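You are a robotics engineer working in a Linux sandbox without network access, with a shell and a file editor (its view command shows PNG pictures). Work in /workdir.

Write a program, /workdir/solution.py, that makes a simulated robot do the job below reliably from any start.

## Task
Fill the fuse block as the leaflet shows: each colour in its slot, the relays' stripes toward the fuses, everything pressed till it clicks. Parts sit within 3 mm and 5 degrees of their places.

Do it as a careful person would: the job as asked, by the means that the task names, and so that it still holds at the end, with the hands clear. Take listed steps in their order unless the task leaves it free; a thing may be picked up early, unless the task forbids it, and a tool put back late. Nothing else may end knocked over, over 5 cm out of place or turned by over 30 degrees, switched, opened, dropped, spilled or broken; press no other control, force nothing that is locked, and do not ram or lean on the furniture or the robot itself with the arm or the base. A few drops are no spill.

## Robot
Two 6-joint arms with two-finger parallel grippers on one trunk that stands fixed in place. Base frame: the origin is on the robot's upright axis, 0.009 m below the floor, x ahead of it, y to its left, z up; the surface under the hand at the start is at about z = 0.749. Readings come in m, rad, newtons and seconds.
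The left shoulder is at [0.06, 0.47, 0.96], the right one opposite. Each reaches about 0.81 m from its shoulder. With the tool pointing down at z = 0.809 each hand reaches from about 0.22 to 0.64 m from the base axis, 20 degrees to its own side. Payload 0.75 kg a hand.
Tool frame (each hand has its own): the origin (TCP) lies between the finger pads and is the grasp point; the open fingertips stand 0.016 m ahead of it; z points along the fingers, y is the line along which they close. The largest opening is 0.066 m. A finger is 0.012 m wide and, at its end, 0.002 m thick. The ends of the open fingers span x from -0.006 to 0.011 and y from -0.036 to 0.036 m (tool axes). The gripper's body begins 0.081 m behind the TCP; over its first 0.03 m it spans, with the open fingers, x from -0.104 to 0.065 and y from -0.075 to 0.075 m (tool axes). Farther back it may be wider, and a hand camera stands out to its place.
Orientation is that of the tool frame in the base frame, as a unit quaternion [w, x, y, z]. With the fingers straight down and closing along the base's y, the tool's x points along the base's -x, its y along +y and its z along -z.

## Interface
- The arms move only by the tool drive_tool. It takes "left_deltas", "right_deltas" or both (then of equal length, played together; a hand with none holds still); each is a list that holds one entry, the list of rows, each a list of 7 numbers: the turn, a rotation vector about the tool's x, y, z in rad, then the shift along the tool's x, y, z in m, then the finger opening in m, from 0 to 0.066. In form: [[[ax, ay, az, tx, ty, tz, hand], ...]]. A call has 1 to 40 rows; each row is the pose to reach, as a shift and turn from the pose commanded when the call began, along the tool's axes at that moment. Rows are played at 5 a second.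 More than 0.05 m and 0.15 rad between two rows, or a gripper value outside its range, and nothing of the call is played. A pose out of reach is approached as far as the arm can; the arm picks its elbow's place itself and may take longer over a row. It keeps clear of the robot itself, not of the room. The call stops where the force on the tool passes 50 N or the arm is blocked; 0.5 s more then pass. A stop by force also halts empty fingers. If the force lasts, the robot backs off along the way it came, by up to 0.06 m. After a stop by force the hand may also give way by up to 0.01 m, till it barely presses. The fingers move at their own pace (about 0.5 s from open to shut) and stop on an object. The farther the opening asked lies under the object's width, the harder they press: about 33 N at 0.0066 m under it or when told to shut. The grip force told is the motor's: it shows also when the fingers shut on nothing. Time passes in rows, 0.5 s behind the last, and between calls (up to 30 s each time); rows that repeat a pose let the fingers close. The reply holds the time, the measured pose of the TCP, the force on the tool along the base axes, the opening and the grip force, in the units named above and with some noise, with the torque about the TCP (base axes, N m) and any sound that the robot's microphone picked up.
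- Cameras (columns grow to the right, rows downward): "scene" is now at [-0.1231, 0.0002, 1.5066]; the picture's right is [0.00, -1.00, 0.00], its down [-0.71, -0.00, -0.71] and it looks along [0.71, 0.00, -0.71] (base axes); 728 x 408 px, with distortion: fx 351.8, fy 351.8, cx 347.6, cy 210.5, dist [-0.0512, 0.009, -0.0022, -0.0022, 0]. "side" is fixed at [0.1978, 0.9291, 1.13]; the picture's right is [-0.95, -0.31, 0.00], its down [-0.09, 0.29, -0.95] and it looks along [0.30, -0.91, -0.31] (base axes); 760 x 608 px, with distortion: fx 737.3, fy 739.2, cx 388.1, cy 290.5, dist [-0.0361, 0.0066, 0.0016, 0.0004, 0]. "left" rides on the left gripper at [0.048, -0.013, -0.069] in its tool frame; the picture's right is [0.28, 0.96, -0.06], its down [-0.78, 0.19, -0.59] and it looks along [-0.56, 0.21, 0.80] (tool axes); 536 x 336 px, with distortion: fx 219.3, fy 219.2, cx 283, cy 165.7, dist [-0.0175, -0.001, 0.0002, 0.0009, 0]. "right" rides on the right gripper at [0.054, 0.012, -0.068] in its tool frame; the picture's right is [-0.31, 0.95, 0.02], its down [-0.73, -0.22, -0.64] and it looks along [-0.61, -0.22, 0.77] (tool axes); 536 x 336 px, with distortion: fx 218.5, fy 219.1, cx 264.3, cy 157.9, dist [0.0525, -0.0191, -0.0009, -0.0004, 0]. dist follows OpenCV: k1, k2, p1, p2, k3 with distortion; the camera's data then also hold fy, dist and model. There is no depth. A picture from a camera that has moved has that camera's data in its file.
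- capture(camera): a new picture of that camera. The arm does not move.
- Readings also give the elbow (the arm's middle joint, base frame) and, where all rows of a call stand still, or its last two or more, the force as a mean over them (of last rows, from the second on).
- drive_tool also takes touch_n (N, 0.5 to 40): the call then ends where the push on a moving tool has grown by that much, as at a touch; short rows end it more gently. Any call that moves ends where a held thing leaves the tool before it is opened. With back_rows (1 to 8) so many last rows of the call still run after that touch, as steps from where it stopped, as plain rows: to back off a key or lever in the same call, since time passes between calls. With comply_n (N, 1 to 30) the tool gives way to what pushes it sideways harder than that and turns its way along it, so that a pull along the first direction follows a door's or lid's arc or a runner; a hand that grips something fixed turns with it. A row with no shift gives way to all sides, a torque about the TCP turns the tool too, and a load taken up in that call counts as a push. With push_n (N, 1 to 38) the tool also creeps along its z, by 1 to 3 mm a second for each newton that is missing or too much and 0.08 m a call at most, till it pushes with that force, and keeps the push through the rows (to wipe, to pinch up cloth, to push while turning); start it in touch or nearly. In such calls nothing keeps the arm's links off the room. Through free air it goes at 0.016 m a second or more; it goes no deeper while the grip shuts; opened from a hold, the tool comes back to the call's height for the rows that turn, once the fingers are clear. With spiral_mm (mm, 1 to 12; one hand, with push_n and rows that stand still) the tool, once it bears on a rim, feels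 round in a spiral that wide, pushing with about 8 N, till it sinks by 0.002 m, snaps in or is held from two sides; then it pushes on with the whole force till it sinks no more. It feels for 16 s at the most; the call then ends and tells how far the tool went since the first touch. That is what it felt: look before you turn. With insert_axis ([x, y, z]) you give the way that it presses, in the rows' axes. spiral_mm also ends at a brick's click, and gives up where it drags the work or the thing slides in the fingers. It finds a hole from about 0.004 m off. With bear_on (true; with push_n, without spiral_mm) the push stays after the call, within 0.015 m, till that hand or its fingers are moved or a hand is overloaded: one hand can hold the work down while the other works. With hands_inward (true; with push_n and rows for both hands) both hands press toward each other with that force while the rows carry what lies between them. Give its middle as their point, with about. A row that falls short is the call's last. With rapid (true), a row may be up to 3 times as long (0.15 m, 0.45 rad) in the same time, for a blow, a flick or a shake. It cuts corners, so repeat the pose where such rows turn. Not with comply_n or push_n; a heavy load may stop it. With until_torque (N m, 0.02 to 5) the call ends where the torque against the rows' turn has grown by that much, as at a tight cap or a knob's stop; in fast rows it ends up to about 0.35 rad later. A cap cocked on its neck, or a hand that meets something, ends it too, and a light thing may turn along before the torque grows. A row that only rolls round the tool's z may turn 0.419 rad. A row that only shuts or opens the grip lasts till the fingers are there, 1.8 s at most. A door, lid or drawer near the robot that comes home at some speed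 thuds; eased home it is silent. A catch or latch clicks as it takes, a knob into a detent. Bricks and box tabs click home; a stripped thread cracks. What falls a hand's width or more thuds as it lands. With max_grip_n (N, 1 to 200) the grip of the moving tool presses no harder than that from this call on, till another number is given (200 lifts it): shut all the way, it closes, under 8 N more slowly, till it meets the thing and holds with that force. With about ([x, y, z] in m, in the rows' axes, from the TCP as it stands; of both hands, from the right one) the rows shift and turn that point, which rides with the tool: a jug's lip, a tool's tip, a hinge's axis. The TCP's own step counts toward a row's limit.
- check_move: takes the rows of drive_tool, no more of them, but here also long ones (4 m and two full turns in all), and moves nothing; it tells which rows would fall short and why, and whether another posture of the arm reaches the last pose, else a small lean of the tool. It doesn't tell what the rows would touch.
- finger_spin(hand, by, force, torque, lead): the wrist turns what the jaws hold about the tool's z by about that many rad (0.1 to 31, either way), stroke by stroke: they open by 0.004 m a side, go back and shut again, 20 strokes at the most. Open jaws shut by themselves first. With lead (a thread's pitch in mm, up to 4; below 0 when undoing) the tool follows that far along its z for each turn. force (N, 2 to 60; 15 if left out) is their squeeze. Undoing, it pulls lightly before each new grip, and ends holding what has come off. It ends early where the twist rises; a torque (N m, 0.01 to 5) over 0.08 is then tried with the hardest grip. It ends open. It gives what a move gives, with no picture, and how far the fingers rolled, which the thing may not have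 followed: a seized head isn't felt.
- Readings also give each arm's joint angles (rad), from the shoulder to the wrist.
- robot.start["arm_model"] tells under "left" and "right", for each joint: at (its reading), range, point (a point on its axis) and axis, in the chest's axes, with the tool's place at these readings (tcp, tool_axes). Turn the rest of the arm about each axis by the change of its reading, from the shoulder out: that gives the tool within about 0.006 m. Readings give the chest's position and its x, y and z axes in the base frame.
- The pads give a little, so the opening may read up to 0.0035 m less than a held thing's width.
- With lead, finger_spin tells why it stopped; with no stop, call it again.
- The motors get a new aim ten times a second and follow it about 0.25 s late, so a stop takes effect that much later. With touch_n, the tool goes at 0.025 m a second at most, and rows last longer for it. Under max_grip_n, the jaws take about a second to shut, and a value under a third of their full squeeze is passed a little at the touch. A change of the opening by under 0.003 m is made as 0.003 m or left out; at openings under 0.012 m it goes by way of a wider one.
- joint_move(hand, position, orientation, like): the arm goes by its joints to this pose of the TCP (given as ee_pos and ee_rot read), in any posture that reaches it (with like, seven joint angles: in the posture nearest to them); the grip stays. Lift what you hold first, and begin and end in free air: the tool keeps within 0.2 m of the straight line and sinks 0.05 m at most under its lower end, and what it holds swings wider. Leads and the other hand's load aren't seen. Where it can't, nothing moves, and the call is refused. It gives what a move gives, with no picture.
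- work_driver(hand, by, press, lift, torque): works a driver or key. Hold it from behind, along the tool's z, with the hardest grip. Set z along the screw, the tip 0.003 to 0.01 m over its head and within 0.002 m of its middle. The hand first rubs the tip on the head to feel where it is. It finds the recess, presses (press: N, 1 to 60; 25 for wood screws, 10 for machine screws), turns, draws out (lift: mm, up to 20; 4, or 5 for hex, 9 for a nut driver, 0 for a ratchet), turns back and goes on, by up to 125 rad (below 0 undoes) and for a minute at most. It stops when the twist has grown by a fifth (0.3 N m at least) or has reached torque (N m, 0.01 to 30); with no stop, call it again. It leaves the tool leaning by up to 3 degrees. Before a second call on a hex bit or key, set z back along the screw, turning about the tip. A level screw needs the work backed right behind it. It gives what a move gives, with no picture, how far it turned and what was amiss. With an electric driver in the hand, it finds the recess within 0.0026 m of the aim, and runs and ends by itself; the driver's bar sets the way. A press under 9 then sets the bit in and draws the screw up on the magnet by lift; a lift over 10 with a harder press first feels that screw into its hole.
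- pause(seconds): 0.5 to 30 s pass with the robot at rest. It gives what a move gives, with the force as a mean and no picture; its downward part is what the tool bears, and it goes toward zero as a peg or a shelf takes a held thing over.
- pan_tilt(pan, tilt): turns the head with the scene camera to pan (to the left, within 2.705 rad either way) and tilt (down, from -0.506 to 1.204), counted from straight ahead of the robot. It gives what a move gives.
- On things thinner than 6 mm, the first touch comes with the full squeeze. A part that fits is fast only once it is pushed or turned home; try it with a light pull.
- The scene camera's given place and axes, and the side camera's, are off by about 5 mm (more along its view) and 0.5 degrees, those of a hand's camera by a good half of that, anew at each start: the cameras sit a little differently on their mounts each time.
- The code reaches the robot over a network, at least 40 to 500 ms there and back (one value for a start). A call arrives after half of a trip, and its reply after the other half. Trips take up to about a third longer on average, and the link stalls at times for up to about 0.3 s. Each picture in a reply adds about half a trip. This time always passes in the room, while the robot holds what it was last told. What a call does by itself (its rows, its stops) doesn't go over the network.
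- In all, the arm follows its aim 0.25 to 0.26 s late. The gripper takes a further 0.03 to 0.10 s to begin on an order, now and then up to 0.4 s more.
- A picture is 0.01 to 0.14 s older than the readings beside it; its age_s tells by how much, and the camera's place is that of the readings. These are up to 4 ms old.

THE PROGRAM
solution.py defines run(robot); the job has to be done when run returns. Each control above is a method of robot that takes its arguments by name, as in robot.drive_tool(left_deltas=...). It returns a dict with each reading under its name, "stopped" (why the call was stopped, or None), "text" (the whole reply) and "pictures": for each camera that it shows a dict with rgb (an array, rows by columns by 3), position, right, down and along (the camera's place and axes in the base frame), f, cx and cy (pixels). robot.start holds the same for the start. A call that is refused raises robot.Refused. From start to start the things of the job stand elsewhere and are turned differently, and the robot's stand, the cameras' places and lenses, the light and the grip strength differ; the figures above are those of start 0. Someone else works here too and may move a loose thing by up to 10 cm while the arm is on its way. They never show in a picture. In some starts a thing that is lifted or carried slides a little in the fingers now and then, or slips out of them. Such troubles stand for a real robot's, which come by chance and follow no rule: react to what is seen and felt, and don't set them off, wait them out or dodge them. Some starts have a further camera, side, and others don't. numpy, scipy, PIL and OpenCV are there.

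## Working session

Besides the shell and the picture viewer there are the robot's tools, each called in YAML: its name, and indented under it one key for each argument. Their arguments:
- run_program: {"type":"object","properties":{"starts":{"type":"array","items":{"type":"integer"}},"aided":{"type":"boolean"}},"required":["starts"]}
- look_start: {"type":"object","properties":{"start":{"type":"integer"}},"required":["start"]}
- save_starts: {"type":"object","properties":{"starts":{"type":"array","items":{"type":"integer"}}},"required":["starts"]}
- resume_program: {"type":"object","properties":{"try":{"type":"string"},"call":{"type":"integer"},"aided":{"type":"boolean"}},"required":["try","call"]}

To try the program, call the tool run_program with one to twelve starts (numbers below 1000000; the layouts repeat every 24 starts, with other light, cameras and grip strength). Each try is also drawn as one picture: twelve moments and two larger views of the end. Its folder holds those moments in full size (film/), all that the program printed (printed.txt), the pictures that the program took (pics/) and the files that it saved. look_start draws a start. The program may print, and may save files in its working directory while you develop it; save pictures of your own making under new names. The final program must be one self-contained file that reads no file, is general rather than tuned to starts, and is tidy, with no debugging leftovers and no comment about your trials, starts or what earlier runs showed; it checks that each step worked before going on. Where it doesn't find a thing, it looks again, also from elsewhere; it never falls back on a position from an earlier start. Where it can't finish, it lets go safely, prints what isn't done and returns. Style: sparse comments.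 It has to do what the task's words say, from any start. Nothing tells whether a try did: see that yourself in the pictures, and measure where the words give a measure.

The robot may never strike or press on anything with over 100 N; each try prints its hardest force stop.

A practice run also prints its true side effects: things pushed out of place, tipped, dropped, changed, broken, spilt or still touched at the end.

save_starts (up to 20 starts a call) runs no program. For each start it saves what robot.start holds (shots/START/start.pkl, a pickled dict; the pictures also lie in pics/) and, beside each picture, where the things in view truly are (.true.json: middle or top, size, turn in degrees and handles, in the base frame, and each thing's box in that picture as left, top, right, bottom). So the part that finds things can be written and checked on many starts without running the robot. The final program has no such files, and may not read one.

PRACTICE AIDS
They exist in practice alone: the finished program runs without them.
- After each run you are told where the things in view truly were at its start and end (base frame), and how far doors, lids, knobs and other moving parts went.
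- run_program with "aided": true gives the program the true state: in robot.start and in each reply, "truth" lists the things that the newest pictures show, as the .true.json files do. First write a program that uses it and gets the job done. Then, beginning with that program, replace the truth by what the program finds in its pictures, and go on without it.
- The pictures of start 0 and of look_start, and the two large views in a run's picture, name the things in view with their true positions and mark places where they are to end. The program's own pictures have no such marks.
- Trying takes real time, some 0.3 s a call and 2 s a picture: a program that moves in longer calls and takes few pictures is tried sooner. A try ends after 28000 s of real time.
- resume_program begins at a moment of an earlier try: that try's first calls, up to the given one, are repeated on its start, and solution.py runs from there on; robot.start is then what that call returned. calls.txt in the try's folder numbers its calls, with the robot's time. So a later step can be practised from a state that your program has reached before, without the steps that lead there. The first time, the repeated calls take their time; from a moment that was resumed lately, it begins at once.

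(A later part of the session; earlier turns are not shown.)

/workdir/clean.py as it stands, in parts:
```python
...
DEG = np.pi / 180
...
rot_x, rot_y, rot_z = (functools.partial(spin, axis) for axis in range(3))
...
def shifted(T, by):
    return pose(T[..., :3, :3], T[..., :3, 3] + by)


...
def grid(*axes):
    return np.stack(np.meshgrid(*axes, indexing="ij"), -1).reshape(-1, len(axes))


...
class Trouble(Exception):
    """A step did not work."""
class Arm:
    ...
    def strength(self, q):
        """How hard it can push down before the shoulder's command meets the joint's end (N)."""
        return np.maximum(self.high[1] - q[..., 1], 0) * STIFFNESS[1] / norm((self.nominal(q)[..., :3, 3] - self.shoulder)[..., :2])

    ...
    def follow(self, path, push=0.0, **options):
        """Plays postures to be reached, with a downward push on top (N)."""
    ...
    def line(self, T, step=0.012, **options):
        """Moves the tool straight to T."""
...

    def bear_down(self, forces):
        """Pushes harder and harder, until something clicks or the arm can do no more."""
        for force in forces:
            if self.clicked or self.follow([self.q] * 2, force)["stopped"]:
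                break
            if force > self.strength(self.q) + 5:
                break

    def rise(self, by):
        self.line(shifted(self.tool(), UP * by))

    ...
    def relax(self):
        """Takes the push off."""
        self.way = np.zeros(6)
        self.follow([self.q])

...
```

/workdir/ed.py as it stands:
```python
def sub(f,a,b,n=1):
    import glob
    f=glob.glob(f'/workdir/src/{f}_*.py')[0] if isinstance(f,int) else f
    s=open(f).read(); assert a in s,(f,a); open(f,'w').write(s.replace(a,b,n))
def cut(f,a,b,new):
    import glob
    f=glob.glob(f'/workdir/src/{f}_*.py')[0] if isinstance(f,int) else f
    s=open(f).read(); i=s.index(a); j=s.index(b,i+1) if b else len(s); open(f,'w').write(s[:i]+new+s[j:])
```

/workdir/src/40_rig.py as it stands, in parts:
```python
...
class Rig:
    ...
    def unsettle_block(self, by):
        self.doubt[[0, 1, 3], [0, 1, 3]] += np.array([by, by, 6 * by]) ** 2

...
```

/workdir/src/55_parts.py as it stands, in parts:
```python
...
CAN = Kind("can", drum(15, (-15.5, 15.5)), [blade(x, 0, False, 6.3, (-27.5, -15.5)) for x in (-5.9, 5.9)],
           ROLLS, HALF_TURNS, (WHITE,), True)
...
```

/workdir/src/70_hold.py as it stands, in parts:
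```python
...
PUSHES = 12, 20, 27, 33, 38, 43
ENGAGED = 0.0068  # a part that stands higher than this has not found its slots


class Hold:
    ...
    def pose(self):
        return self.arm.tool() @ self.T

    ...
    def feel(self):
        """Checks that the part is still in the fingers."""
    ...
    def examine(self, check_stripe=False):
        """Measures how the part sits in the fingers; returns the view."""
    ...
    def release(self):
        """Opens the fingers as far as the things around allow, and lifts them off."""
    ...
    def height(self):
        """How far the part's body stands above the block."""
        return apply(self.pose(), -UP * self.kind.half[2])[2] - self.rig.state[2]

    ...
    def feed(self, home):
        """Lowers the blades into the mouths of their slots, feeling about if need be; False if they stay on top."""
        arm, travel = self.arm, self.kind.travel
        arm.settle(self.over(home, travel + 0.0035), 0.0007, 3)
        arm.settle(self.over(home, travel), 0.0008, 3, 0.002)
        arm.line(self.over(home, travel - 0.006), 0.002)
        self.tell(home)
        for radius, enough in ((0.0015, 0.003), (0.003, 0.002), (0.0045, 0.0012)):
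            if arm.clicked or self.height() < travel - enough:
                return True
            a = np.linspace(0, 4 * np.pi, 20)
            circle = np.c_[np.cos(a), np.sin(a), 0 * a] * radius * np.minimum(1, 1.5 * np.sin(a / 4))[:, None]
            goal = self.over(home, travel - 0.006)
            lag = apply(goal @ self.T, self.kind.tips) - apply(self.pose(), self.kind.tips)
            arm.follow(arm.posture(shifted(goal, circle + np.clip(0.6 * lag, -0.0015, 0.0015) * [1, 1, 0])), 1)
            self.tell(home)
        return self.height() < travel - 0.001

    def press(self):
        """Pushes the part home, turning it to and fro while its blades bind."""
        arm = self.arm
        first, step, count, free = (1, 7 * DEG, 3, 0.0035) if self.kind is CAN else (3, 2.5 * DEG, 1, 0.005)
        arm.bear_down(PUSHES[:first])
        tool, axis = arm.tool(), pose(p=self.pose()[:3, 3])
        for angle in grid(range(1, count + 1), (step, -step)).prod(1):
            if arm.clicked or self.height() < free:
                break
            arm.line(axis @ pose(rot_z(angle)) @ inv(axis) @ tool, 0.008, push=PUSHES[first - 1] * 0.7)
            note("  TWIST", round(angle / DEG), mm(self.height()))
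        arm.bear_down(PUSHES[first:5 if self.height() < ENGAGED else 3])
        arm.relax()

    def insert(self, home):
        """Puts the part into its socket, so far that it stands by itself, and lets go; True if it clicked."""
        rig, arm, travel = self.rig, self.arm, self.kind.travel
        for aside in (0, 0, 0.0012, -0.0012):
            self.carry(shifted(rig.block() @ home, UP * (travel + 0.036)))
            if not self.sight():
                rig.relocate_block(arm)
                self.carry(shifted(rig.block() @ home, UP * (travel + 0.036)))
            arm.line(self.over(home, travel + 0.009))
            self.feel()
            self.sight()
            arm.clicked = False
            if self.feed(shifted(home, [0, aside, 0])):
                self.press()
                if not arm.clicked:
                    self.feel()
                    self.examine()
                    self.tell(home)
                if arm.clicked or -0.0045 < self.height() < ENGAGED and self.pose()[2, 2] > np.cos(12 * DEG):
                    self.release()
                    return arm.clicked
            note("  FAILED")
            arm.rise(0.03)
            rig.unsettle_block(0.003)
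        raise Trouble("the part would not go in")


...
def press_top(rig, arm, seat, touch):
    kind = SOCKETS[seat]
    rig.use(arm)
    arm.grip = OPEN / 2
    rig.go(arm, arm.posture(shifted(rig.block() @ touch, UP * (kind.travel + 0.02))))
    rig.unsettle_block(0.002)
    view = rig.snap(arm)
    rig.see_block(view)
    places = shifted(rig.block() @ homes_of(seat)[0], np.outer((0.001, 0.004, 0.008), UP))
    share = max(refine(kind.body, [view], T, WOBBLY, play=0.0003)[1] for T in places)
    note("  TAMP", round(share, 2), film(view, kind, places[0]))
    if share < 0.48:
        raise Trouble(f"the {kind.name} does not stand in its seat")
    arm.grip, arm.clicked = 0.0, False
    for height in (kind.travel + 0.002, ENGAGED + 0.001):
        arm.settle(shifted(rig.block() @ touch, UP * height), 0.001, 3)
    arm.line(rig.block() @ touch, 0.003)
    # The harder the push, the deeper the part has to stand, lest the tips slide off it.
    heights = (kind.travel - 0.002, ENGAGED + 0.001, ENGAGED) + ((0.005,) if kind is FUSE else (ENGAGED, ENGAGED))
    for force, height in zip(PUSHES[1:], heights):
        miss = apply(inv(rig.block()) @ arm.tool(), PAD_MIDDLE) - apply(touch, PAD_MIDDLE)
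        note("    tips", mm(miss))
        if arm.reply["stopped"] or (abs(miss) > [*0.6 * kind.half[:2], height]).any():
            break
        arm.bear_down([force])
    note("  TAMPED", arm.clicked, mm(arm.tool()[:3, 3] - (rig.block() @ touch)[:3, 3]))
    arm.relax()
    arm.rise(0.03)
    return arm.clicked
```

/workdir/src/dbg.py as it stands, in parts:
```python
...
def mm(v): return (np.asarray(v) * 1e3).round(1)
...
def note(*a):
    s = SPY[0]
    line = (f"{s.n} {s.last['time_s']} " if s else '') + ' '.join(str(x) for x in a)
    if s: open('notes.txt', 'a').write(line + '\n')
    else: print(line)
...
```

```bash
cd /workdir && cat src/80_job.py; cat src/dbg.py; cat mk.sh; cat ed.py; cat rep.sh
```

```text
# ---------------------------------------------------------------- the job

STEPS, SEARCHES, PATIENCE = 10, 2, 5 * 3600
SWEEP = np.array([(0.58, 0.17), (0.44, 0.17), (0.32, 0.08), (0.3, 0.28), (0.32, 0.46), (0.45, 0.33), (0.48, 0.47),
                  (0.57, 0.33), (0.66, 0.46), (0.69, 0.3), (0.64, 0.06)])


class Job:
    def __init__(self, robot):
        self.rig, self.deadline = Rig(robot), time.time() + PATIENCE
        self.order, self.colours, self.clicked = list(range(len(SEATS))), None, set()
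        self.searches, self.moves = collections.Counter(), collections.Counter()
        self.idle = 0  # steps since a part was last picked up

    def set_up(self):
        rig, views = self.rig, []
        rig.forget()
        rig.locate_block()
        for arm in rig.arms:
            rig.calibrate(arm)
            views += self.sweep(arm, SWEEP * [1, -arm.side])
        overview = rig.overview()
        rig.see_block(overview)
        for view in views:
            view.T = rig.camera(view)
        rig.fit_leaflet(views + [overview])
        rig.trays = find_trays(rig, overview, views)
        self.colours = read_leaflet(rig)
        note("colours", self.colours)
        self.add_parts(views + [overview], collections.Counter(SOCKETS))
        far = [norm(place - rig.nearest_arm(place).shoulder) for place in apply(rig.block(), SEATS)]
        # The leaflet's steps go row by row; within a row, the awkward seats come first.
        self.order.sort(key=lambda seat: (-SEATS[seat, 1], SOCKETS[seat] is not CAN, SOCKETS[seat] is CAP, -far[seat]))

    def open_seats(self):
        return [seat for seat in self.order if seat not in self.rig.seated]

    def suits(self, part, seat):
        return part.kind is SOCKETS[seat] and part.colour == self.colours[seat]

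    def sweep(self, arm, spots, slant=0.0):
        rig, views = self.rig, []
        for spot in spots:
            side = UP + slant * rot_z(np.random.uniform(0, 2 * np.pi))[0]
            view = rig.look_at(arm, np.r_[spot, rig.table + 0.055], 0.2 - 0.05 * slant, side)
            if view:
                rig.see_block(view)
                views.append(view)
        return views

    def add_parts(self, views, wanted, colours=range(EDGY + 1), centre=0, radius=np.inf):
        """Looks in these views for so many more parts of each kind."""
        rig = self.rig
        for view in views:
            if view.paints is None:
                find_paints(rig, view)
        spots = [(0, WHITE, point) for shape, T in rig.trays if shape is TRAYS[1] for point in apply(T, POCKETS)]
        spots += spot_paints(rig, views)
        if len(wanted) == 1:
            spots += [(0, WHITE, point) for point in pale_places(rig)]
        spots = [(strength, colour, point) for strength, colour, point in spots if colour in colours
                 and norm((point - centre)[:2]) < radius and norm(point - rig.nearest_arm(point).shoulder) < REACH]
        rig.parts = find_parts(rig, views, spots, wanted + collections.Counter(part.kind for part in rig.parts if part.worth > SURE))
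        note("stock", *(describe(part) for part in rig.parts if norm((part.T[:3, 3] - centre)[:2]) < radius))

    def look_for(self, kind, colour, views, **where):
        """Checks the big things in an overview, then looks for one part in it and in these views."""
        rig = self.rig
        overview = rig.overview()
        if rig.see_block(overview) < 7:
            rig.search_block(overview, rig.state[:2], 0.12, rig.state[3] + np.arange(-36, 37, 3) * DEG)
        rig.trays = [next((old for old in rig.trays if unmoved(old[1], T)), (shape, T)) for shape, T in find_trays(rig, overview, views)]
        colours = (BLACK, WHITE) if colour >= BLACK else (RED, ORANGE, YELLOW) if colour <= YELLOW else (colour,)
        self.add_parts(views + [overview], collections.Counter({kind: 1 if where else 2}), (*colours, EDGY), **where)

    def inspect(self, arm, part):
        """Measures a part from close by and returns it anew; if it is gone, looks around for it."""
        rig, point = self.rig, part.T[:3, 3]
        q, sight = rig.viewpoints(arm, point + UP * 0.004, 0.15)
        if len(q) < 20:
            q, sight = map(np.concatenate, zip((q, sight), rig.viewpoints(arm, point + UP * 0.004, 0.22, 0.4)))
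        axis = unit(part.T[:3, 2 if abs(part.T[2, 2]) < 0.7 else 1] * [1, 1, 0]) * 0.8
        views, stale, found = [], 0.3 * np.random.rand(len(q)) * bool(part.failed), None
        for wish in (0, -axis, axis, np.cross(axis, UP), np.cross(UP, axis))[:len(q)]:
            i = np.argmin(norm(sight - unit(UP + wish)) + 0.12 * abs(q - arm.q).max(1) + stale)
            stale += 2 * ramp(norm(sight - sight[i]), 0.5, 0)
            views.append(rig.look(arm, q[i]))
            find_paints(rig, views[-1])
            if len(views) >= min(3, len(q)):
                shown = [view.around(point) for view in views]
                kinds = [kind for kind in KINDS if kind is part.kind or part.worth < 0.85 and part.colour in kind.colours]
                fits = [fit_part(rig, kind, shown, point, known=part.T) for kind in kinds]
                found = max(filter(None, fits), key=lambda fit: fit.worth, default=None)
                if not found or found.worth > 0.65 and found.margin > 0.025 and found.plain:
                    break
        note(" inspect", arm.name, len(views), describe(part), "->", found and describe(found), found and mm(found.T[:3, 3] - point),
             found and round(found.margin, 2), found and round(getattr(found, "hue", 0)), *[film(view, (found or part).kind, (found or part).T) for view in views])
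        rig.parts.remove(part)
        enough = np.interp(self.idle, (1, 3), (0.65, 0.44))
        if found and max(found.worth, found.share - 0.2) > min(0.55, enough):
            found.checked, found.failed = True, part.failed
            rig.parts = [other for other in rig.parts if not found.overlaps(other)] + [found]
            if found.worth > enough:
                return found
        if views:
            before = list(rig.parts)
            self.add_parts(views, collections.Counter({part.kind: 1}), centre=point, radius=0.06)
            if rig.parts == sorted(before, key=lambda part: -part.worth) and found in rig.parts:
                return found
            if part.worth > 0.7 and all(other in before or other.worth < SURE for other in rig.parts):
                ring = point[:2] + 0.07 * rot_z(np.arange(5) * 0.4 * np.pi)[:, :2, 0]
                self.look_for(part.kind, part.colour, views + self.sweep(arm, ring), centre=point, radius=0.16)
        return None

    def search(self, seat):
        """Looks again for a part that is missing: first at finds that are too many, then everywhere."""
        rig, kind = self.rig, SOCKETS[seat]
        spare = [part for part in rig.parts if not part.checked and set(part.kind.colours) & set(kind.colours)
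                 and sum(self.suits(part, other) for other in self.open_seats())
                 < sum((other.kind, other.colour) == (part.kind, part.colour) for other in rig.parts)]
        for part in sorted(spare, key=lambda part: part.worth):
            if part in rig.parts:
                found = self.inspect(rig.nearest_arm(part.T[:3, 3]), part)
                if found and self.suits(found, seat):
                    return
        self.searches[seat] += 1
        views = [view for arm in rig.arms for view in
                 self.sweep(arm, SWEEP * [1, -arm.side] + np.random.uniform(-0.05, 0.05, SWEEP.shape), 0.6 * (self.searches[seat] % 2))]
        self.look_for(kind, self.colours[seat], views)

    def sort_fuses(self):
        """Settles doubtful colours by how many of each are still wanted."""
        fuses = [part for part in self.rig.parts if part.kind is FUSE and part.worth > 0.6]
        colours = [self.colours[seat] for seat in self.open_seats() if SOCKETS[seat] is FUSE]
        misses = abs(np.subtract.outer([fuse.hue for fuse in fuses], PART_HUES[colours]))
        for i, j in zip(*linear_sum_assignment(np.minimum(misses, 30) ** 2)):
            if misses[i, j] < 17:
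                fuses[i].colour = colours[j]

    def choose(self, seat):
        """The part for a seat, or None; the seats that take the same sort get their share."""
        self.sort_fuses()
        seats = self.open_seats()
        parts = [part for part in self.rig.parts if self.suits(part, seat)]
        if not parts:
            return None, None
        rivals = [other for other in seats[seats.index(seat):] if self.suits(parts[0], other)]
        parts = sorted(parts, key=lambda part: -part.worth)
        sure = sum(part.worth > 0.7 for part in parts)
        routes = [Route(self.rig, other, seats[seats.index(seat):seats.index(other)], self.moves[other])
                  for other in rivals[:max(1, sure)]]
        costs = np.array([[route.start(part).cost for part in parts] for route in routes])
        fair = np.minimum(costs, 2 * HOPELESS) + [HOPELESS * ramp(part.worth, 0.7, 0.5) for part in parts]
        fair[0] *= 1.1
        best = linear_sum_assignment(fair)[1][0]
        best = best if np.isfinite(costs[0, best]) else fair[0].argmin()
        note(" plan", *costs[0].round(1), best, describe(parts[best]))
        return parts[best], routes[0]

    def offset(self, part, seat):
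        """Where a part is against its place in a seat, if it stands in that the right way round; else None."""
        home = self.rig.block() @ homes_of(seat)[0]
        miss = part.T[:3, 3] - home[:3, 3]
        stands = self.suits(part, seat) and part.kind.agree(part.T, home) and norm(miss[:2]) < 0.005
        return miss if stands and miss[2] < ENGAGED else None

    def finish_seat(self, part, seat, clicked):
        """Makes sure that a part which stands in its seat is home: it has to click, or be flush where it clicked before."""
        rig, home = self.rig, homes_of(seat)[0]
        try:
            clicked = clicked or tamp(rig, seat, 2)
        finally:
            if not clicked:
                part.T = shifted(rig.block() @ home, UP * 0.003)
                rig.parts.append(part)
        if not clicked:
            part = seat in self.clicked and self.inspect(rig.nearest_arm(part.T[:3, 3]), part)
            miss = self.offset(part, seat) if part else None
            note("  SILENT", miss)
            if miss is None or miss[2] > 0.002:
                return
            rig.parts.remove(part)
        rig.seated[seat] = part.kind, home
        self.clicked.add(seat)
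        note("SEATED", seat)

    def secure(self):
        """Where a latch was heard to let go, presses on the parts nearest to that hand until one clicks again."""
        rig = self.rig
        for arm in rig.arms:
            hand, arm.popped_at = arm.popped_at, None
            rooms = {seat: rig.clearance(hand, kind.body.boxes(rig.block() @ T), 0) for seat, (kind, T) in rig.seated.items() if hand}
            hand and note("POPPED", {seat: mm(room) for seat, room in rooms.items()})
            for seat in sorted(rooms, key=rooms.get)[:4]:
                with contextlib.suppress(Trouble):
                    if rooms[seat] > 0.025 or tamp(rig, seat, 1):
                        break

    def move(self, route, part, seat_allowed):
        """Takes a part to the route's seat or to a better place on the table."""
        take = route.start(part)
        if np.isinf(take.cost):
            raise Trouble("there is no way to grip the part")
        hold = Hold(self.rig, part, take)
        part.failed.append(take.grip)
        note(" take", round(take.cost, 1), "tilt", round(np.arccos(-(part.T @ take.approach)[2, 2]*.99999) / DEG), round(np.arccos(-take.grip[2, 2]*.99999) / DEG),
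             "lean", round(norm(gap(take.grip, take.approach)[3:]) / DEG), "askew" * take.askew, mm(apply(take.grip, PAD_MIDDLE)), mm(take.width), mm(take.opening))
        try:
            hold.pick()
            self.idle = 0
            home, place = route.destination(hold, seat_allowed)
            if home is not None:
                return self.finish_seat(part, route.seat, hold.insert(home))
        except Trouble as trouble:
            if not take.arm.hold:
                raise
            note("TROUBLE", trouble)
            place = route.destination(hold, False)[1]
        hold.set_down(part.T if place is None else place)

    def clear_away(self, part):
        seat = min(self.order, key=lambda seat: (SOCKETS[seat] is not part.kind, not self.suits(part, seat), seat in self.rig.seated))
        note("CLEAR", describe(part))
        part = self.inspect(self.rig.nearest_arm(part.T[:3, 3]), part)
        if part and part.kind is SOCKETS[seat]:
            self.move(Route(self.rig, seat), part, False)

    def advance(self, seat):
        """Brings a part into a seat, or one step nearer to it."""
        rig = self.rig
        self.idle += 1
        for part in rig.parts:
            x, y, z = apply(inv(rig.block()), part.T[:3, 3]) - SEATS[seat]
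            if z > 0 and np.hypot(x, y) < 0.045:
                if not self.suits(part, seat):
                    return self.clear_away(part)
                route = Route(rig, seat)
                break
        else:
            part, route = self.choose(seat)
        if (not part or part.worth < SURE and self.idle % 5 == 0
                or part.checked and np.isinf(route.start(part).cost) and not route.hindrance(part)):
            return self.search(seat)
        take = route.start(part)
        part = self.inspect(take.arm if np.isfinite(take.cost) else rig.nearest_arm(part.T[:3, 3]), part)
        self.sort_fuses()
        if not part or not self.suits(part, seat):
            return
        if self.offset(part, seat) is not None and not part.failed:
            rig.parts.remove(part)
            part.failed.append(np.eye(4))
            return self.finish_seat(part, seat, False)
        hindrance = route.start(part).cost > AWKWARD and route.hindrance(part)
        if hindrance and len(hindrance.failed) < 2:
            return self.clear_away(hindrance)
        self.moves[seat] += 1
        self.move(route, part, True)

    def let_go(self):
        """Puts back whatever is still in a hand."""
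        for arm in self.rig.arms:
            for _ in range(2):
                with contextlib.suppress(Trouble, self.rig.robot.Refused):
                    if arm.hold:
                        arm.hold.set_down(arm.hold.part.T)
            if arm.hold:
                arm.hold.leave(arm.hold.part.T)
                arm.jaws(OPEN)

    def attempt(self, step, *arguments):
        """Runs a step; if it fails, frees the hands and returns False."""
        try:
            step(*arguments)
            return True
        except Exception as trouble:
            note("TROUBLE", trouble, "" if isinstance(trouble, Trouble) else traceback.format_exc().replace("\n", " | "))
            print(f"A step failed: {trouble}")
            self.let_go()
            return False

    def fill(self, seats):
        self.searches.clear()
        for seat in seats:
            self.idle = 0
            for _ in range(STEPS):
                if seat in self.rig.seated or self.searches[seat] > SEARCHES or time.time() > self.deadline:
                    break
                checkpoint(self, seat)
                self.attempt(self.advance, seat)
                self.attempt(self.secure)

    def check(self):
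        """Looks over the filled seats, and reopens those whose part stands proud or is gone."""
        rig, views = self.rig, []
        for x, side in itertools.product((-0.09, 0, 0.09), (0.2, 0.9)):
            point = apply(rig.block(), [x, 0, 0.02])
            view = rig.look_at(rig.nearest_arm(point), point, 0.15, UP - side * rig.block()[:3, 1])
            if view and rig.see_block(view):
                views.append(view)
        note("final", *[film(view, FUSE, rig.block() @ homes_of(8)[0]) for view in views])
        for seat in list(rig.seated):
            kind, home = rig.seated.pop(seat)
            place, boxes = rig.block() @ home, rig.fixtures()
            shown = [view for view in views if view.shows(view.project(apply(place, kind.core))).mean() > 0.6]
            (_, flush), *raised = (refine(kind.body, shown, shifted(place, UP * height), [0.001, 0.001, 0.003] + [0.004] * 3,
                                          boxes, (3, 2, 2), 0.0003) for height in (0, 0.004, 0.008))
            T, share = max(raised, key=lambda fit: fit[1])
            note("  check", seat, len(shown), round(flush, 2), round(share, 2), mm(T[2, 3] - place[2, 3]))
            if len(shown) > 1 and share > max(0.55, flush + 0.1) and T[2, 3] - place[2, 3] > 0.003:
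                rig.parts.append(Part(kind, T, share, shown, boxes))
                rig.parts[-1].colour = self.colours[seat]
            elif len(shown) < 2 or flush > 0.43:
                rig.seated[seat] = kind, home

    def work(self):
        for row in (0, 0, 1, 1, 2, 2):
            self.fill(self.order[6 * row:6 * row + 6])
        for _ in range(2):
            checkpoint(self, 0)
            self.attempt(self.check)
            if not self.open_seats():
                break
            self.fill(self.order)


def run(robot):
    job = Job(robot)
    if any(job.attempt(job.set_up) for _ in range(3)):
        job.work()
    job.attempt(job.rig.use, None)
    for seat in job.open_seats():
        print(f"Not done: the {SOCKETS[seat].name} in row {seat // 6 + 1}, place {seat % 6 + 1}.")
    print(f"{len(job.rig.seated)} of {len(SEATS)} parts are seated.")


import pickle, time, traceback
np.set_printoptions(precision=4, suppress=True, linewidth=170)
LOG = []
class Spy:
    def __init__(s, robot):
        s.r = robot; s.start = robot.start; s.Refused = robot.Refused; s.truth = robot.start.get('truth'); s.n = 0; s.last=dict(robot.start); SPY[0] = s
    def __getattr__(s, name):
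        def f(**kw):
            r = getattr(s.r, name)(**kw); s.n += 1
            s.truth = r.get('truth', s.truth); s.last.update(r)
            odd = [l for l in r['text'].split('\n') if not l.startswith(('time_s', 'left_', 'right_', 'chest', 'head', 'taken', 'stops so far')) and 'joints allow' not in l]
            if odd: note('   #', name, odd)
            return r
        return f
def near(robot, p):
    t = min(robot.truth, key=lambda t: norm(np.array(t['centre']) - p) + (t['name']=='fuse block'))
    return t
def mm(v): return (np.asarray(v) * 1e3).round(1)
NOTES = []
SPY = [None]
def note(*a):
    s = SPY[0]
    line = (f"{s.n} {s.last['time_s']} " if s else '') + ' '.join(str(x) for x in a)
    if s: open('notes.txt', 'a').write(line + '\n')
    else: print(line)
import io
class Pk(pickle.Pickler):
    def persistent_id(s, o):
        if isinstance(o, type) and globals().get(o.__name__) is o and o.__module__ == Pk.__module__: return 'g:' + o.__name__
        if type(o).__name__ in ('Spy', 'Fake'): return 'robot'
        if type(o).__name__ == 'Kind': return 'k:' + o.name
    def reducer_override(s, o):
        if isinstance(o, View): return object.__new__, (View,), {k: v for k, v in o.__dict__.items() if k not in ('lab', 'edges', 'tints', 'hsv')}
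        return NotImplemented
class Un(pickle.Unpickler):
    def persistent_load(s, p): return SPY[0] if p == 'robot' else globals()[p[2:]] if p[0] == 'g' else globals()[p[2:].upper()]
import gzip
def save(o, path):
    with gzip.open(path, 'wb', 1) as f: Pk(f).dump(o)
def load(path): return Un(gzip.open(path, 'rb')).load()

FILM = []; T0 = time.time()
def describe(p): return f"{COLOURS[p.colour]}-{p.kind.name}({p.T[0,3]:.2f},{p.T[1,3]:.2f},t{np.arccos(np.clip(p.T[2,2],-1,1))/DEG:.0f},w{p.worth:.2f})"
def draw(a,shape,v,T,f=lambda u:u,col=(255,0,255)):
    u,n,w=outline(shape,v,T)
    for p in f(u[w>.1]): cv2.circle(a,tuple(np.round(np.clip(p,-999,999)*8).astype(int).tolist()),6,col,-1,cv2.LINE_AA,3)
def crop(v,p,fits=(),size=160,half=.032,text=''):
    u=v.project(p); k=size/2/(v.f[0]*half/max(.02,v.depth(p)))
    a=cv2.warpAffine(v.rgb,np.c_[np.eye(2)*k,size/2-u*k],(size,size),flags=cv2.INTER_CUBIC)
    for sh,T in fits: draw(a,sh,v,T,lambda x:(x-u)*k+size/2)
    cv2.putText(a,text,(2,12),0,.42,(0,0,0),3);cv2.putText(a,text,(2,12),0,.42,(255,255,255),1); return a
def film(view, kind, T):
    v = copy.copy(view); v.paints = None; v.arm = v.arm and v.arm.name
    v.rgb = cv2.imencode('.jpg', v.rgb, [cv2.IMWRITE_JPEG_QUALITY, 96, cv2.IMWRITE_JPEG_SAMPLING_FACTOR, cv2.IMWRITE_JPEG_SAMPLING_FACTOR_444])[1]; v.hidden = cv2.imencode('.png', v.hidden)[1]
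    FILM.append((v, kind, T)); return f'f{len(FILM)-1}'
CHECK = {}
def checkpoint(job, seat):
    note('==== seat', seat, SOCKETS[seat].name, COLOURS[job.colours[seat]], 'cpu', round(time.process_time()), 'wall', round(time.time() - T0), 'rss', __import__('resource').getrusage(0).ru_maxrss // 1024)
    f = io.BytesIO(); Pk(f).dump(job); CHECK[SPY[0].n] = f.getvalue()
    if len(CHECK) > LIMIT or SPY[0].last['time_s'] - SPY[0].start['time_s'] > 2300: raise KeyboardInterrupt
real_run = run
def run(robot):
    robot = Spy(robot)
    try:
        if RESUME:
            job = Un(io.BytesIO(load(f'/workdir/runs/{RESUME[0]}/check.pkl')[RESUME[1]])).load(); robot.n = RESUME[1]
            for a in job.rig.arms: a.hold = a.popped_at = None; a.error = job.rig.state[job.rig.share[a]]
            job.rig.trays = [(TRAYS[len(s.solids) == 4], T) for s, T in job.rig.trays]
            job.rig.arms[1].partner, job.rig.arms[0].partner = job.rig.arms; job.moves = getattr(job, 'moves', collections.Counter()); job.deadline = time.time() + 1e5; job.idle = 0; job.clicked = getattr(job, 'clicked', set(job.rig.seated))
            job.work(); job.rig.use(None)
        else: real_run(robot)
    except KeyboardInterrupt: print('cut short')
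    except Exception: print(traceback.format_exc())
    finally: save(FILM, 'film.pkl'); save(CHECK, 'check.pkl')
    print('steps', len(CHECK))
#!/bin/bash
# usage: mk.sh LIMIT [run call]
cd /workdir; cat src/[1-9]*.py src/dbg.py > solution.py
echo "LIMIT=${1:-999}; RESUME=$([ -n "$2" ] && echo "('$2',$3)" || echo None)" >> solution.py; python3 -m py_compile solution.py
def sub(f,a,b,n=1):
    import glob
    f=glob.glob(f'/workdir/src/{f}_*.py')[0] if isinstance(f,int) else f
    s=open(f).read(); assert a in s,(f,a); open(f,'w').write(s.replace(a,b,n))
def cut(f,a,b,new):
    import glob
    f=glob.glob(f'/workdir/src/{f}_*.py')[0] if isinstance(f,int) else f
    s=open(f).read(); i=s.index(a); j=s.index(b,i+1) if b else len(s); open(f,'w').write(s[:i]+new+s[j:])
#!/bin/bash
cd /workdir; date; for d in runs/$(printf %03d $1)_*; do echo $d snap $(grep -c snap $d/notes.txt) pop $(grep -c "pop" $d/notes.txt) thud $(grep -c thud $d/notes.txt) caught $(grep -c CAUGHT $d/notes.txt); done
./odd.sh $1 | sed -E 's/TWIST -?[0-9]+ /w/g; s/P[0-9]+@8[0-9.]+ //g' | grep -vE "^[0-9]+ s[0-9]+ [a-z-]+( I[lr][34]:\([^)]*\)f[0-9]+ T[0-9./L]+[yz]? (h-?[0-9] )+P[0-9]+@[-0-9.]+ (w[-0-9.]+ )*(P[0-9]+@[-0-9.]+ )?(h-[0-9]+ TAMP 0.[7-9][0-9]* f[0-9]+ TAMPED True \[[^]]*\] )?OK)?$"
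```

```bash
cd /workdir && ls runs | tail -14; cat nt.sh; grep -n "FAILED" runs/040_start61/notes.txt | head; grep -n "FAILED" runs/040_start56/notes.txt | head;  grep -n "FAILED" runs/040_start71/notes.txt | head
```

```text
039_start53
039_start55
040_start35
040_start57
040_start60
040_start61
040_start62
040_start63
040_start65
040_start66
040_start68
040_start69
040_start70
040_start71
#!/bin/bash
# nt.sh run start from to
awk -v a=$3 -v b=$4 '$1>=a && $1<=b' /workdir/runs/$(printf %03d $1)_start$2/notes.txt | grep -v "N'\]$" | cut -c1-260
74:143 296.7   FAILED
96:162 319.4   FAILED
116:179 338.5   FAILED
135:195 358.5   FAILED
72:139 308.9   FAILED
87:153 335.7   FAILED
108:174 370.8   FAILED
126:192 398.2   FAILED
163:232 480.0   FAILED
439:534 998.7   FAILED
456:549 1034.6   FAILED
473:564 1118.9   FAILED
490:579 1154.6   FAILED
522:615 1219.2   FAILEDgrep: runs/040_start56/notes.txt: No such file or directory
```

```bash
cd /workdir && ./nt.sh 40 61 125 200 | cut -c1-170; echo; ./nt.sh 40 71 120 156 | cut -c1-170
```

```text
125 263.2   shut -0.5 [ 0.7  0.1 -0.5  5.4 -0.8 -2.1]
127 265.3   held 0.67 [ 0.  -0.3  0.1] [ 0.  -0.  -0.1] f11
129 273.2   held 0.74 [-0.  -0.1  0. ] [-0.1 -0.1  0. ] f12
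129 273.2   block 6 1.4 [-0.1 -0.8 -0.  -3.9]
131 275.5   held 0.85 [-0.1 -0.1  0. ] [ 0.  -0.2 -0. ] f13
131 275.5   block 7 1.8 [ 0.1  0.1 -0.   0.5]
132 277.3     settle [-0.2  0.5 -0.3]
133 278.8     settle [-0.1  0.8 -0.1]
134 280.7   height 0.3 [-2.2  2. ] False
135 285.4   height -2.0 [-0.2 -0.1] False
136 290.1   height -1.9 [-1.1  0.9] False
137 291.2   press 12 7.2 [0.0, 0.5, 10.0] 45 False
138 292.5   press 20 4.4 [3.0, 2.0, 18.9] 44 False
139 293.6   press 27 -12.9 [1.2, 0.4, 19.2] 37 False
140 294.7   press 33 -13.3 [-1.2, -2.9, 29.8] 36 False
141 295.8   press 38 -13.4 [-5.9, -8.0, 36.0] 36 False
143 296.7     wide 0.22 0.4 [-1.2 -6.6 -2.5  9.6 -1.4 -0.2]
143 296.7   held 0.4 [-6.1 -1.2 -3.5] [-0.1  0.5 -0.1] f14
143 296.7   height -27.3 [ -0.9 -15.8] False
143 296.7   FAILED
146 300.1     wide 0.49 0.49 [ -0.1  -0.3   0.5 -18.9  -1.3  -1.1]
146 300.1   held 0.49 [ 0.1 -0.1 -0. ] [-0.  -0.1 -0. ] f15
146 300.1   block 5 1.0 [-0.4 -0.4 -0.  -3.7]
148 302.7     wide 0.42 0.4 [ -0.   -0.4   0.6 -14.2   0.8  -1.3]
148 302.7   held 0.42 [-0.  -0.  -0.1] [-0. -0.  0.] f16
148 302.7   block 6 3.5 [ 0.1  0.1 -0.  -0.6]
149 304.6     settle [ 0.4 -0.   4. ]
150 305.7     settle [-0.3 -0.9 -2.2]
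151 306.8     settle [0.9 0.  3.9]
152 307.9     settle [-0.6 -1.3 -2.3]
153 309.2     settle [0.9 0.4 4.2]
154 310.7     settle [-0.5 -0.4 -3.8]
155 313.0   height -9.5 [0.7 0.1] False
156 314.1   press 12 -7.7 [-0.2, 0.5, 9.8] 33 False
157 315.2   press 20 -15.7 [-4.0, -1.9, 18.0] 29 False
158 316.3   press 27 -15.7 [-3.0, -5.1, 25.8] 29 False
159 317.4   press 33 -15.8 [-5.9, -7.9, 27.9] 28 False
160 318.5   press 38 -15.8 [5.0, 5.6, 25.5] 28 False
162 319.4     wide 0.26 0.42 [  0.2   0.   -0.3 114.7  -0.7   1.3]
162 319.4   held 0.42 [-0.2  0.2  0.2] [ 0.   6.6 -0.1] f17
162 319.4   height -27.5 [ 3.5 -4.2] False
162 319.4   FAILED
165 323.0     wide 0.43 0.26 [ -0.2 -11.2   1.    2.5  -0.1   0.2]
165 323.0   held 0.43 [-0.5  0.3 -0.5] [ 0.  -0.1 -0. ] f18
165 323.0   block 6 0.4 [-0.1  0.1  0.   0.3]
167 325.3     wide 0.39 0.49 [-0.2 -9.1  0.3 80.4 -0.2 -0.3]
167 325.3   held 0.39 [-0.2  0.  -0.4] [ 0.  -0.2 -0. ] f19
167 325.3   block 7 0.6 [ 0.2 -0.1 -0.   0.3]
168 327.2     settle [ 0.6 -2.3  0.9]
169 328.3     settle [ 1.3 -0.3  1.3]
170 329.4     settle [ 0.6 -0.8  0.9]
171 330.6     settle [0.6 0.8 1.8]
172 331.7     settle [0.2 0.4 1.2]
173 333.2   height -8.0 [0.2 0.1] False
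174 334.3   press 12 -14.0 [-4.6, -4.0, 4.4] 15 False
175 335.4   press 20 -15.5 [5.7, 7.6, 13.7] 16 False
176 336.5   press 27 -15.4 [-2.1, -2.0, 14.8] 15 False
177 337.6   press 33 -15.4 [-1.4, 0.4, 14.0] 15 False
179 338.5     wide 0.34 0.5 [  0.7  10.7   0.2 133.8  -0.1   0. ]
179 338.5   held 0.5 [7.9 0.7 7.2] [ 0.   7.7 -0. ] f20
179 338.5   height -24.5 [6.1 7.7] False
179 338.5   FAILED
182 341.9     wide 0.43 0.41 [ 0.7  0.7  2.1 40.6  0.4 -1.3]
182 341.9   held 0.43 [-0.8  0.5 -0.1] [ 0.  0. -0.] f21
182 341.9   block 7 0.9 [-0.   0.1 -0.   0.6]
184 344.5     wide 0.58 0.53 [0.4 1.  2.4 7.5 0.3 0.3]
184 344.5   held 0.58 [-0.3  0.5  0.1] [ 0.  -0.1 -0. ] f22
184 344.5   block 9 0.5 [-0.2 -0.1  0.  -0.3]
185 346.6     settle [-1.4 -0.1 -0.1]
186 347.7     settle [-1.2  1.4  2. ]
187 348.8     settle [1.4 0.4 6.2]
188 350.5     settle [ 1.7 -0.7  4.5]
189 352.0     settle [ 0.9 -3.6 -1.8]
190 353.5     settle [ 0.8 -0.7  0.4]
191 355.4   height -5.0 [0.5 2. ] False
192 356.5   press 12 -16.2 [-7.0, -6.0, 3.7] 1 False
193 357.6   press 33 -16.2 [6.2, 7.5, -0.1] 0 False
195 358.5     wide 0.5 0.48 [ 1.  -0.   2.  39.4  0.5 -2. ]
195 358.5   held 0.5 [-0.4  1.  -0.2] [-0.   0.1  0.1] f23
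195 358.5   height -17.6 [ 5.9 -4.4] False
195 358.5   FAILED
196 360.6 TROUBLE the part would not go in
198 366.1     settle [-0.5 -3.2 -4.4]
199 367.2     settle [-0.9 -2.7 -3.1]
200 369.3   down [ 1.2  4.4 10.6]

120 267.8  inspect right 3 black-relay(0.62,-0.36,t90,w0.92) -> black-relay(0.62,-0.36,t90,w0.89) [ 0.2 -0.3  2.4] 0.33 0 f7 f8 f9
120 267.8  take 11.9 tilt 35 50 lean 12  [ 0.  0. -1.] 27.6 46.4
122 272.4   hover 0.82 [ 1.9 -1.4 -0.4] f10
123 274.1     settle [-0.1 -1.1 -1.4]
124 276.0     settle [ 0.3 -0.5  0.8]
125 277.5   shut 1.7 [  0.    0.8  -0.8 -10.9  -3.4   7.4]
127 279.5     wide 0.44 0.43 [ -1.   -0.    0.2  -3.3 -24.6  -8.8]
127 279.5   held 0.44 [0.3 0.3 0.2] [-0.1  0.   0.1] f11
129 285.1     wide 0.48 0.48 [  -0.9    0.2   -0.7   -2.3 -134.    -5.9]
129 285.1   held 0.48 [0.2 0.4 0.1] [-0.1 -0.   0.1] f12
129 285.1   block 16 5.0 [ 1.   0.5 -0.1 -0.2]
131 287.8     wide 0.44 0.45 [ -0.1  -0.3   0.1  -2.7 -17.6  -6.1]
131 287.8   held 0.44 [ 0.2 -0.3  0.1] [-0.1 -0.   0.1] f13
131 287.8   block 19 2.3 [-0.5 -0.5  0.1 -0.1]
132 289.5     settle [ 1.4 -1.1  3.1]
133 290.6     settle [-0.3 -1.2 -2.8]
134 291.6     settle [ 0.4 -0.4  2.4]
135 292.8     settle [ 0.4  0.2 -0.8]
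136 294.9   height -0.0 [-1.1 -0.3] False
137 299.6   height -0.0 [-1.2 -1.2] False
138 304.3   height -0.2 [-3.3 -2.8] False
139 308.9   height 0.9 [0.3 3.2] False
139 308.9   FAILED
142 311.9     wide 0.59 0.84 [  -0.3   -0.5   -0.3    3.  -202.4   -3.7]
142 311.9   held 0.84 [-0.  -0.5  0.4] [ -0.2 -11.6   0. ] f14
142 311.9   block 17 3.2 [0.  0.1 0.  0.8]
144 314.2   held 0.72 [-0. -0.  0.] [-0.  -0.1 -0. ] f15
144 314.2   block 17 0.9 [-0.3 -0.2 -0.1 -0.4]
145 315.8     settle [1.8 0.2 4.9]
146 316.8     settle [ 1.1 -0.4  1.4]
147 317.8     settle [0.5 0.1 2.2]
148 319.1     settle [0.4 0.7 1.3]
149 320.1     settle [-0.3 -0.1 -0.2]
150 321.7   height 0.3 [-0.5  2.7] False
151 326.4   height -2.0 [ 0.4 -0.8] False
152 331.1   height -0.7 [-1.7  1.4] False
153 335.7   height -0.4 [ 0.3 -0.1] False
153 335.7   FAILED
156 338.9   held 0.76 [-0.2  0.  -0.1] [ 0.  -0.1 -0.1] f16
156 338.9   block 16 2.4 [ 1.   0.2 -0.2 -2.2]
```

```bash
cd /workdir && mkdir -p old/v39 && cp src/*.py old/v39/ && cat > e1.py <<'EOF'
from ed import *
cut(20,"    def bear_down","    def rise",'''    def bear_down(self, force):
        """Pushes down unless something has clicked; True if the arm could push harder."""
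        if self.clicked or self.follow([self.q] * 2, force)["stopped"]:
            return False
        note("  press", force, mm(self.hold.height() if self.hold else self.tool()[2, 3]), self.reply[self.name + "_contact_force"], round(self.strength(self.q)), self.clicked)
        return force <= self.strength(self.q) + 5

''')
sub(70,"ENGAGED = 0.0068  # a part that stands higher than this has not found its slots\n",
"ENGAGED = 0.0068  # a part that stands higher than this has not found its slots\nSLID = -0.0045  # one that seems to stand lower has slid in the fingers\n")
sub(70,"""        for radius, enough in ((0.0015, 0.003), (0.003, 0.002), (0.0045, 0.0012)):
            if arm.clicked or self.height() < travel - enough:
                return True
""","""        for radius, enough in ((0.0015, 0.003), (0.003, 0.002), (0.0045, 0.0012)):
            if arm.clicked or not travel - enough < self.height() < travel + 0.005:
                break
""")
sub(70,"        return self.height() < travel - 0.001\n","        return arm.clicked or self.height() < travel - 0.001\n")
cut(70,"    def press(self)","    def insert",'''    def push(self, forces):
        """Pushes harder and harder; False if the fingers slide down the part."""
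        for force in forces:
            before, more = self.pose(), self.arm.bear_down(force)
            if self.height() < SLID:
                self.T = inv(self.arm.tool()) @ before
                note("  SLID")
                return False
            if not more:
                break
        return True

    def press(self):
        """Pushes the part home, turning it to and fro while its blades bind; True if it stands by itself."""
        arm = self.arm
        first, step, count, free = (1, 7 * DEG, 3, 0.0035) if self.kind is CAN else (3, 2.5 * DEG, 1, 0.005)
        held = self.push(PUSHES[:first])
        tool, axis = arm.tool(), pose(p=self.pose()[:3, 3])
        for angle in grid(range(1, count + 1), (step, -step)).prod(1):
            if arm.clicked or not held or self.height() < free:
                break
            arm.line(axis @ pose(rot_z(angle)) @ inv(axis) @ tool, 0.008, push=PUSHES[first - 1] * 0.7)
            note("  TWIST", round(angle / DEG), mm(self.height()))
        held = held and self.push(PUSHES[first:5 if self.height() < ENGAGED else 3])
        arm.relax()
        if arm.clicked or not held and SLID < self.height() < free:
            return True
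        self.feel()
        self.examine()
        note("  height", mm(self.height() - self.kind.travel), [0, 0], False)
        return SLID < self.height() < ENGAGED and self.pose()[2, 2] > np.cos(12 * DEG)

''')
cut(70,"            if self.feed(shifted(home","        raise Trouble(\"the part would not",'''            if self.feed(shifted(home, [0, aside, 0])) and self.press():
                self.release()
                return arm.clicked
            note("  FAILED")
            misjudged = not SLID < self.height() < travel + 0.005
            arm.rise(0.03)
            rig.unsettle_block(0.003)
            if misjudged:
                break
''')
sub(70,"arm.bear_down([force])","arm.bear_down(force)")
EOF
python3 e1.py && grep -n "bear_down" src/*.py; sed -n 95,156p src/15_shapes.py; cat t68.py; cat t69.py; cat lib.py
```

```text
src/20_arm.py:236:    def bear_down(self, force):
src/70_hold.py:175:            before, more = self.pose(), self.arm.bear_down(force)
src/70_hold.py:269:        arm.bear_down(force)
    steps = steps[6:-6]
    best = np.arange(len(pixels)), (np.sqrt(np.clip(height, 0, 12)) * np.exp(-0.7 * (steps / reach) ** 2)).argmax(1)
    between = (right - left)[best] / np.maximum((2 * s - left - right)[best], 1e-3) / 4
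    return steps[best[1]] + np.clip(between, -0.25, 0.25), ramp(height[best], 0.6, 2.5)


def refine(shape, views, T, spread, boxes=(), reaches=(4, 3, 2, 2), play=0.0007):
    """Pulls a pose onto the edges in the pictures; returns it with the share of its outline that was found.

    Each picture may slip by the play, and blur may make the shape seem a little larger or smaller.
    """
    prior, swell, slips = T, 0, np.zeros((len(views), 2))
    scales = np.array([v.f[0] / max(v.depth(T[:3, 3]), 0.02) for v in views])
    stiffness = np.r_[spread, MM / np.ptp(shape.corners), np.repeat(play * scales, 2)] ** -2.0
    clear = [in_sight(apply(T, shape.points), v.T[:3, 3], boxes) for v in views]
    for reach in reaches:
        A = np.diag(stiffness)
        b = stiffness * np.r_[prior[:3, 3] - T[:3, 3], turn_of(prior[:3, :3] @ T[:3, :3].T), -swell, -slips.ravel()]
        found, total = 0, 3
        for k, view in enumerate(views):
            pixels, normals, weight = outline(shape, view, T @ pose(np.eye(3) * (1 + swell)))
            use = (weight > 0.1) & clear[k] & view.shows(pixels)
            if not use.any():
                continue
            normals, weight, points = normals[use], weight[use], apply(T, shape.points[use])
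            miss, strength = find_edges(view, pixels[use] + slips[k], normals, reach)
            c, lever = (points - view.T[:3, 3]) @ view.T[:3, :3], points - T[:3, 3]
            pull = np.c_[normals, -(normals * c[:, :2]).sum(1) / c[:, 2]] @ view.T[:3, :3].T * view.f[0] / c[:, 2:]
            J = np.zeros((len(points), len(b)))
            J[:, :7], J[:, 7 + 2 * k:9 + 2 * k] = np.c_[pull, np.cross(lever, pull), (lever * pull).sum(1)], normals
            trust = weight * strength / (1 + (miss / (0.35 * reach)) ** 2) / 0.5 ** 2
            A, b = A + J.T * trust @ J, b + J.T @ (trust * miss)
            found, total = found + weight * strength @ np.exp(-0.5 * miss ** 2), total + weight.sum()
        x = np.linalg.solve(A, b)
        T, swell, slips = pose(rot(x[3:6]) @ T[:3, :3], T[:3, 3] + x[:3]), swell + x[6], slips + x[7:].reshape(-1, 2)
    return T, found / total


def find_pattern(image, pattern, turns):
    """Where and at which turn a pattern correlates best with an image: score, pixel, turn."""
    n = int(norm(np.array(pattern.shape))) | 1
    image = cv2.copyMakeBorder(image, *[n // 2] * 4, cv2.BORDER_CONSTANT)
    centre = (np.array(pattern.shape[::-1]) - 1) / 2
    results = []
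    for turn in turns:
        R = rot_z(turn)[:2, :2]
        turned = cv2.warpAffine(pattern, np.c_[R, n // 2 - R @ centre], (n, n))
        _, score, _, pixel = cv2.minMaxLoc(cv2.matchTemplate(image, turned, cv2.TM_CCORR))
        results.append((score, pixel, turn))
    return max(results)


def ground_points(z, step):
    xs, ys = (np.arange(a, b, step) for a, b in AREA.T)
    return grid([z], ys, xs)[:, ::-1].reshape(len(ys), len(xs), 3)


def ground_plan(view, image, z, step):
    """An image of a view, redrawn on a level over the work area, and where that is seen."""
    points = ground_points(z, step)
    pixels = view.project(points)
    return sample(image, pixels), view.shows(pixels) & (view.depth(points) > 0.02)
exec(open('lib.py').read())
C=load('runs/025_start18/check.pkl'); job=check(25,18,min(C)); rig=job.rig
arm=rig.arms[1]; print(arm.low,arm.high,arm.shoulder,rig.table,arm.error.round(3),arm.eye()[:3,3])
rig.parts=[]
for name,z in (('can',.015),('can+',.022),('fuse',.006)):
  for roll in (0,90,180):
    out=[]
    for tilt in range(45,86,5):
        best=0;rm=None
        for r in np.arange(.68,.83,.002):
            d=.33; R=tool_turn(d,tilt*DEG)@rot_z(roll*DEG); p=np.r_[arm.shoulder[:2]+r*np.array([np.cos(d),np.sin(d)]),rig.table+z]
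            T=pose(R,p-R@PAD_MIDDLE); q=arm.solve(T); a=arm.lean_to_reach(T[None])[1][0]
            if arm.slack(q)>.01 and a<1e-3:
                best=r; c,rad=arm.body(q,.043); h=c[:,2]-rad-rig.table; rm=(round(h.min()*1e3),int(h.argmin()))
        out.append(f'{tilt}:{best:.3f}{rm}')
    print(name,roll,*out)
print(len(FINGER_BALLS),len(HAND_BALLS))
exec(open('lib.py').read())
by=collections.defaultdict(list)
for d in os.listdir('shots'): by[int(d)%24].append(int(d))
for l in sorted(by):
    out=[]
    for s in sorted(by[l]):
        T=[t for t in truth(s) if t['name']!='fuse block']
        r=[min(np.hypot(t['centre'][0]-.06,t['centre'][1]-y) for y in(-.47,.47)) for t in T]; i=np.argmax(r)
        c=[np.round(t['centre'][:2],2).tolist() for t in T if 'can' in t['name']]
        out.append(f"{s}:{r[i]:.3f}{T[i]['name'].split()[-1][0]}{c[0] if c else ''}")
    print(l,*out)
import os; os.environ["OPENBLAS_NUM_THREADS"]="1"
import glob,json,sys
for f in sorted(glob.glob('/workdir/src/[1-9]*.py'))+['/workdir/src/dbg.py']: exec(compile(open(f).read(),f,'exec'))
from mont import mont
S=[0,24,1,25,2,3,4,5,6,7,8,9,34,11,12,13,14,15,16,17,18,19,20,21,22,23]
def truth(s):
    T={}
    for f in glob.glob(f'/workdir/shots/{s}/pics/*.true.json'):
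        for t in json.load(open(f))['things']: T[tuple(t['centre'])]=t
    return list(T.values())
def start(s): return pickle.load(open(f'/workdir/shots/{s}/start.pkl','rb'))
class Fake:
    def __init__(s,n): s.start=start(n) if isinstance(n,int) else n

import os
if os.path.exists('/workdir/v/a.png'): os.remove('/workdir/v/a.png')
RUNS={int(d.split('start')[1]):d for d in sorted(glob.glob('/workdir/runs/01[678]_*'))}
def data(s): return load(RUNS[s]+'/data.pkl')
def prep(s):
    D=data(s); rig=D['rig']
    for v in D['cal']+D['leaf']+D['survey']+[v for t,vs in D['close'] for v in vs]+[D['scene'],D['scene2']]: v.T=rig.camera(v)
    return D,rig
def pmap(f,xs):
    import multiprocessing as mp
    with mp.get_context('fork').Pool(2) as p: return p.map(f,xs,1)
cv2.setNumThreads(0)
def prep2(s):
    D,rig=prep(s); grey={}
    D['all']=D['cal']+D['leaf']+D['survey']+[v for t,vs in D['close'] for v in vs]+[D['scene'],D['scene2']]
    P=apply(rig.block(),grid((-90,-45,0,45,90),(-60,-50,-40,-25,-5,10,40,60),[0])*MM)
    for arm in rig.arms+[None]:
        grey[arm]=np.median([np.median(sample(v.rgb,v.project(P))[v.shows(v.project(P))],0) for v in D['cal']+[D['scene']] if v.arm is arm],0)
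    for v in D['all']: v.grey=grey[v.arm]
    f=f'/workdir/cache/trays{s}.pkl'
    if not os.path.exists(f): pickle.dump([(TRAYS.index(sh),T) for sh,T in find_trays(rig,D['scene'],D['survey'])],open(f,'wb'))
    rig.trays=[(TRAYS[i],T) for i,T in pickle.load(open(f,'rb'))]
    rig.cast=0.
    f=f'/workdir/cache/leaf{s}.pkl'
    if not os.path.exists(f): rig.fit_leaflet(D['survey']+D['leaf']+[D['scene']]); pickle.dump(rig.leaflet,open(f,'wb'))
    rig.leaflet=pickle.load(open(f,'rb'))
    return D,rig
PAL=np.array([(255,0,0),(255,128,0),(255,255,0),(0,255,0),(0,80,255),(200,0,255),(255,255,255)])
def pv(v): return np.clip(v.paints@PAL,0,255).astype(np.uint8)
def check(r,s,n): return Un(io.BytesIO(load(f'/workdir/runs/{r:03d}_start{s}/check.pkl')[n])).load()
```

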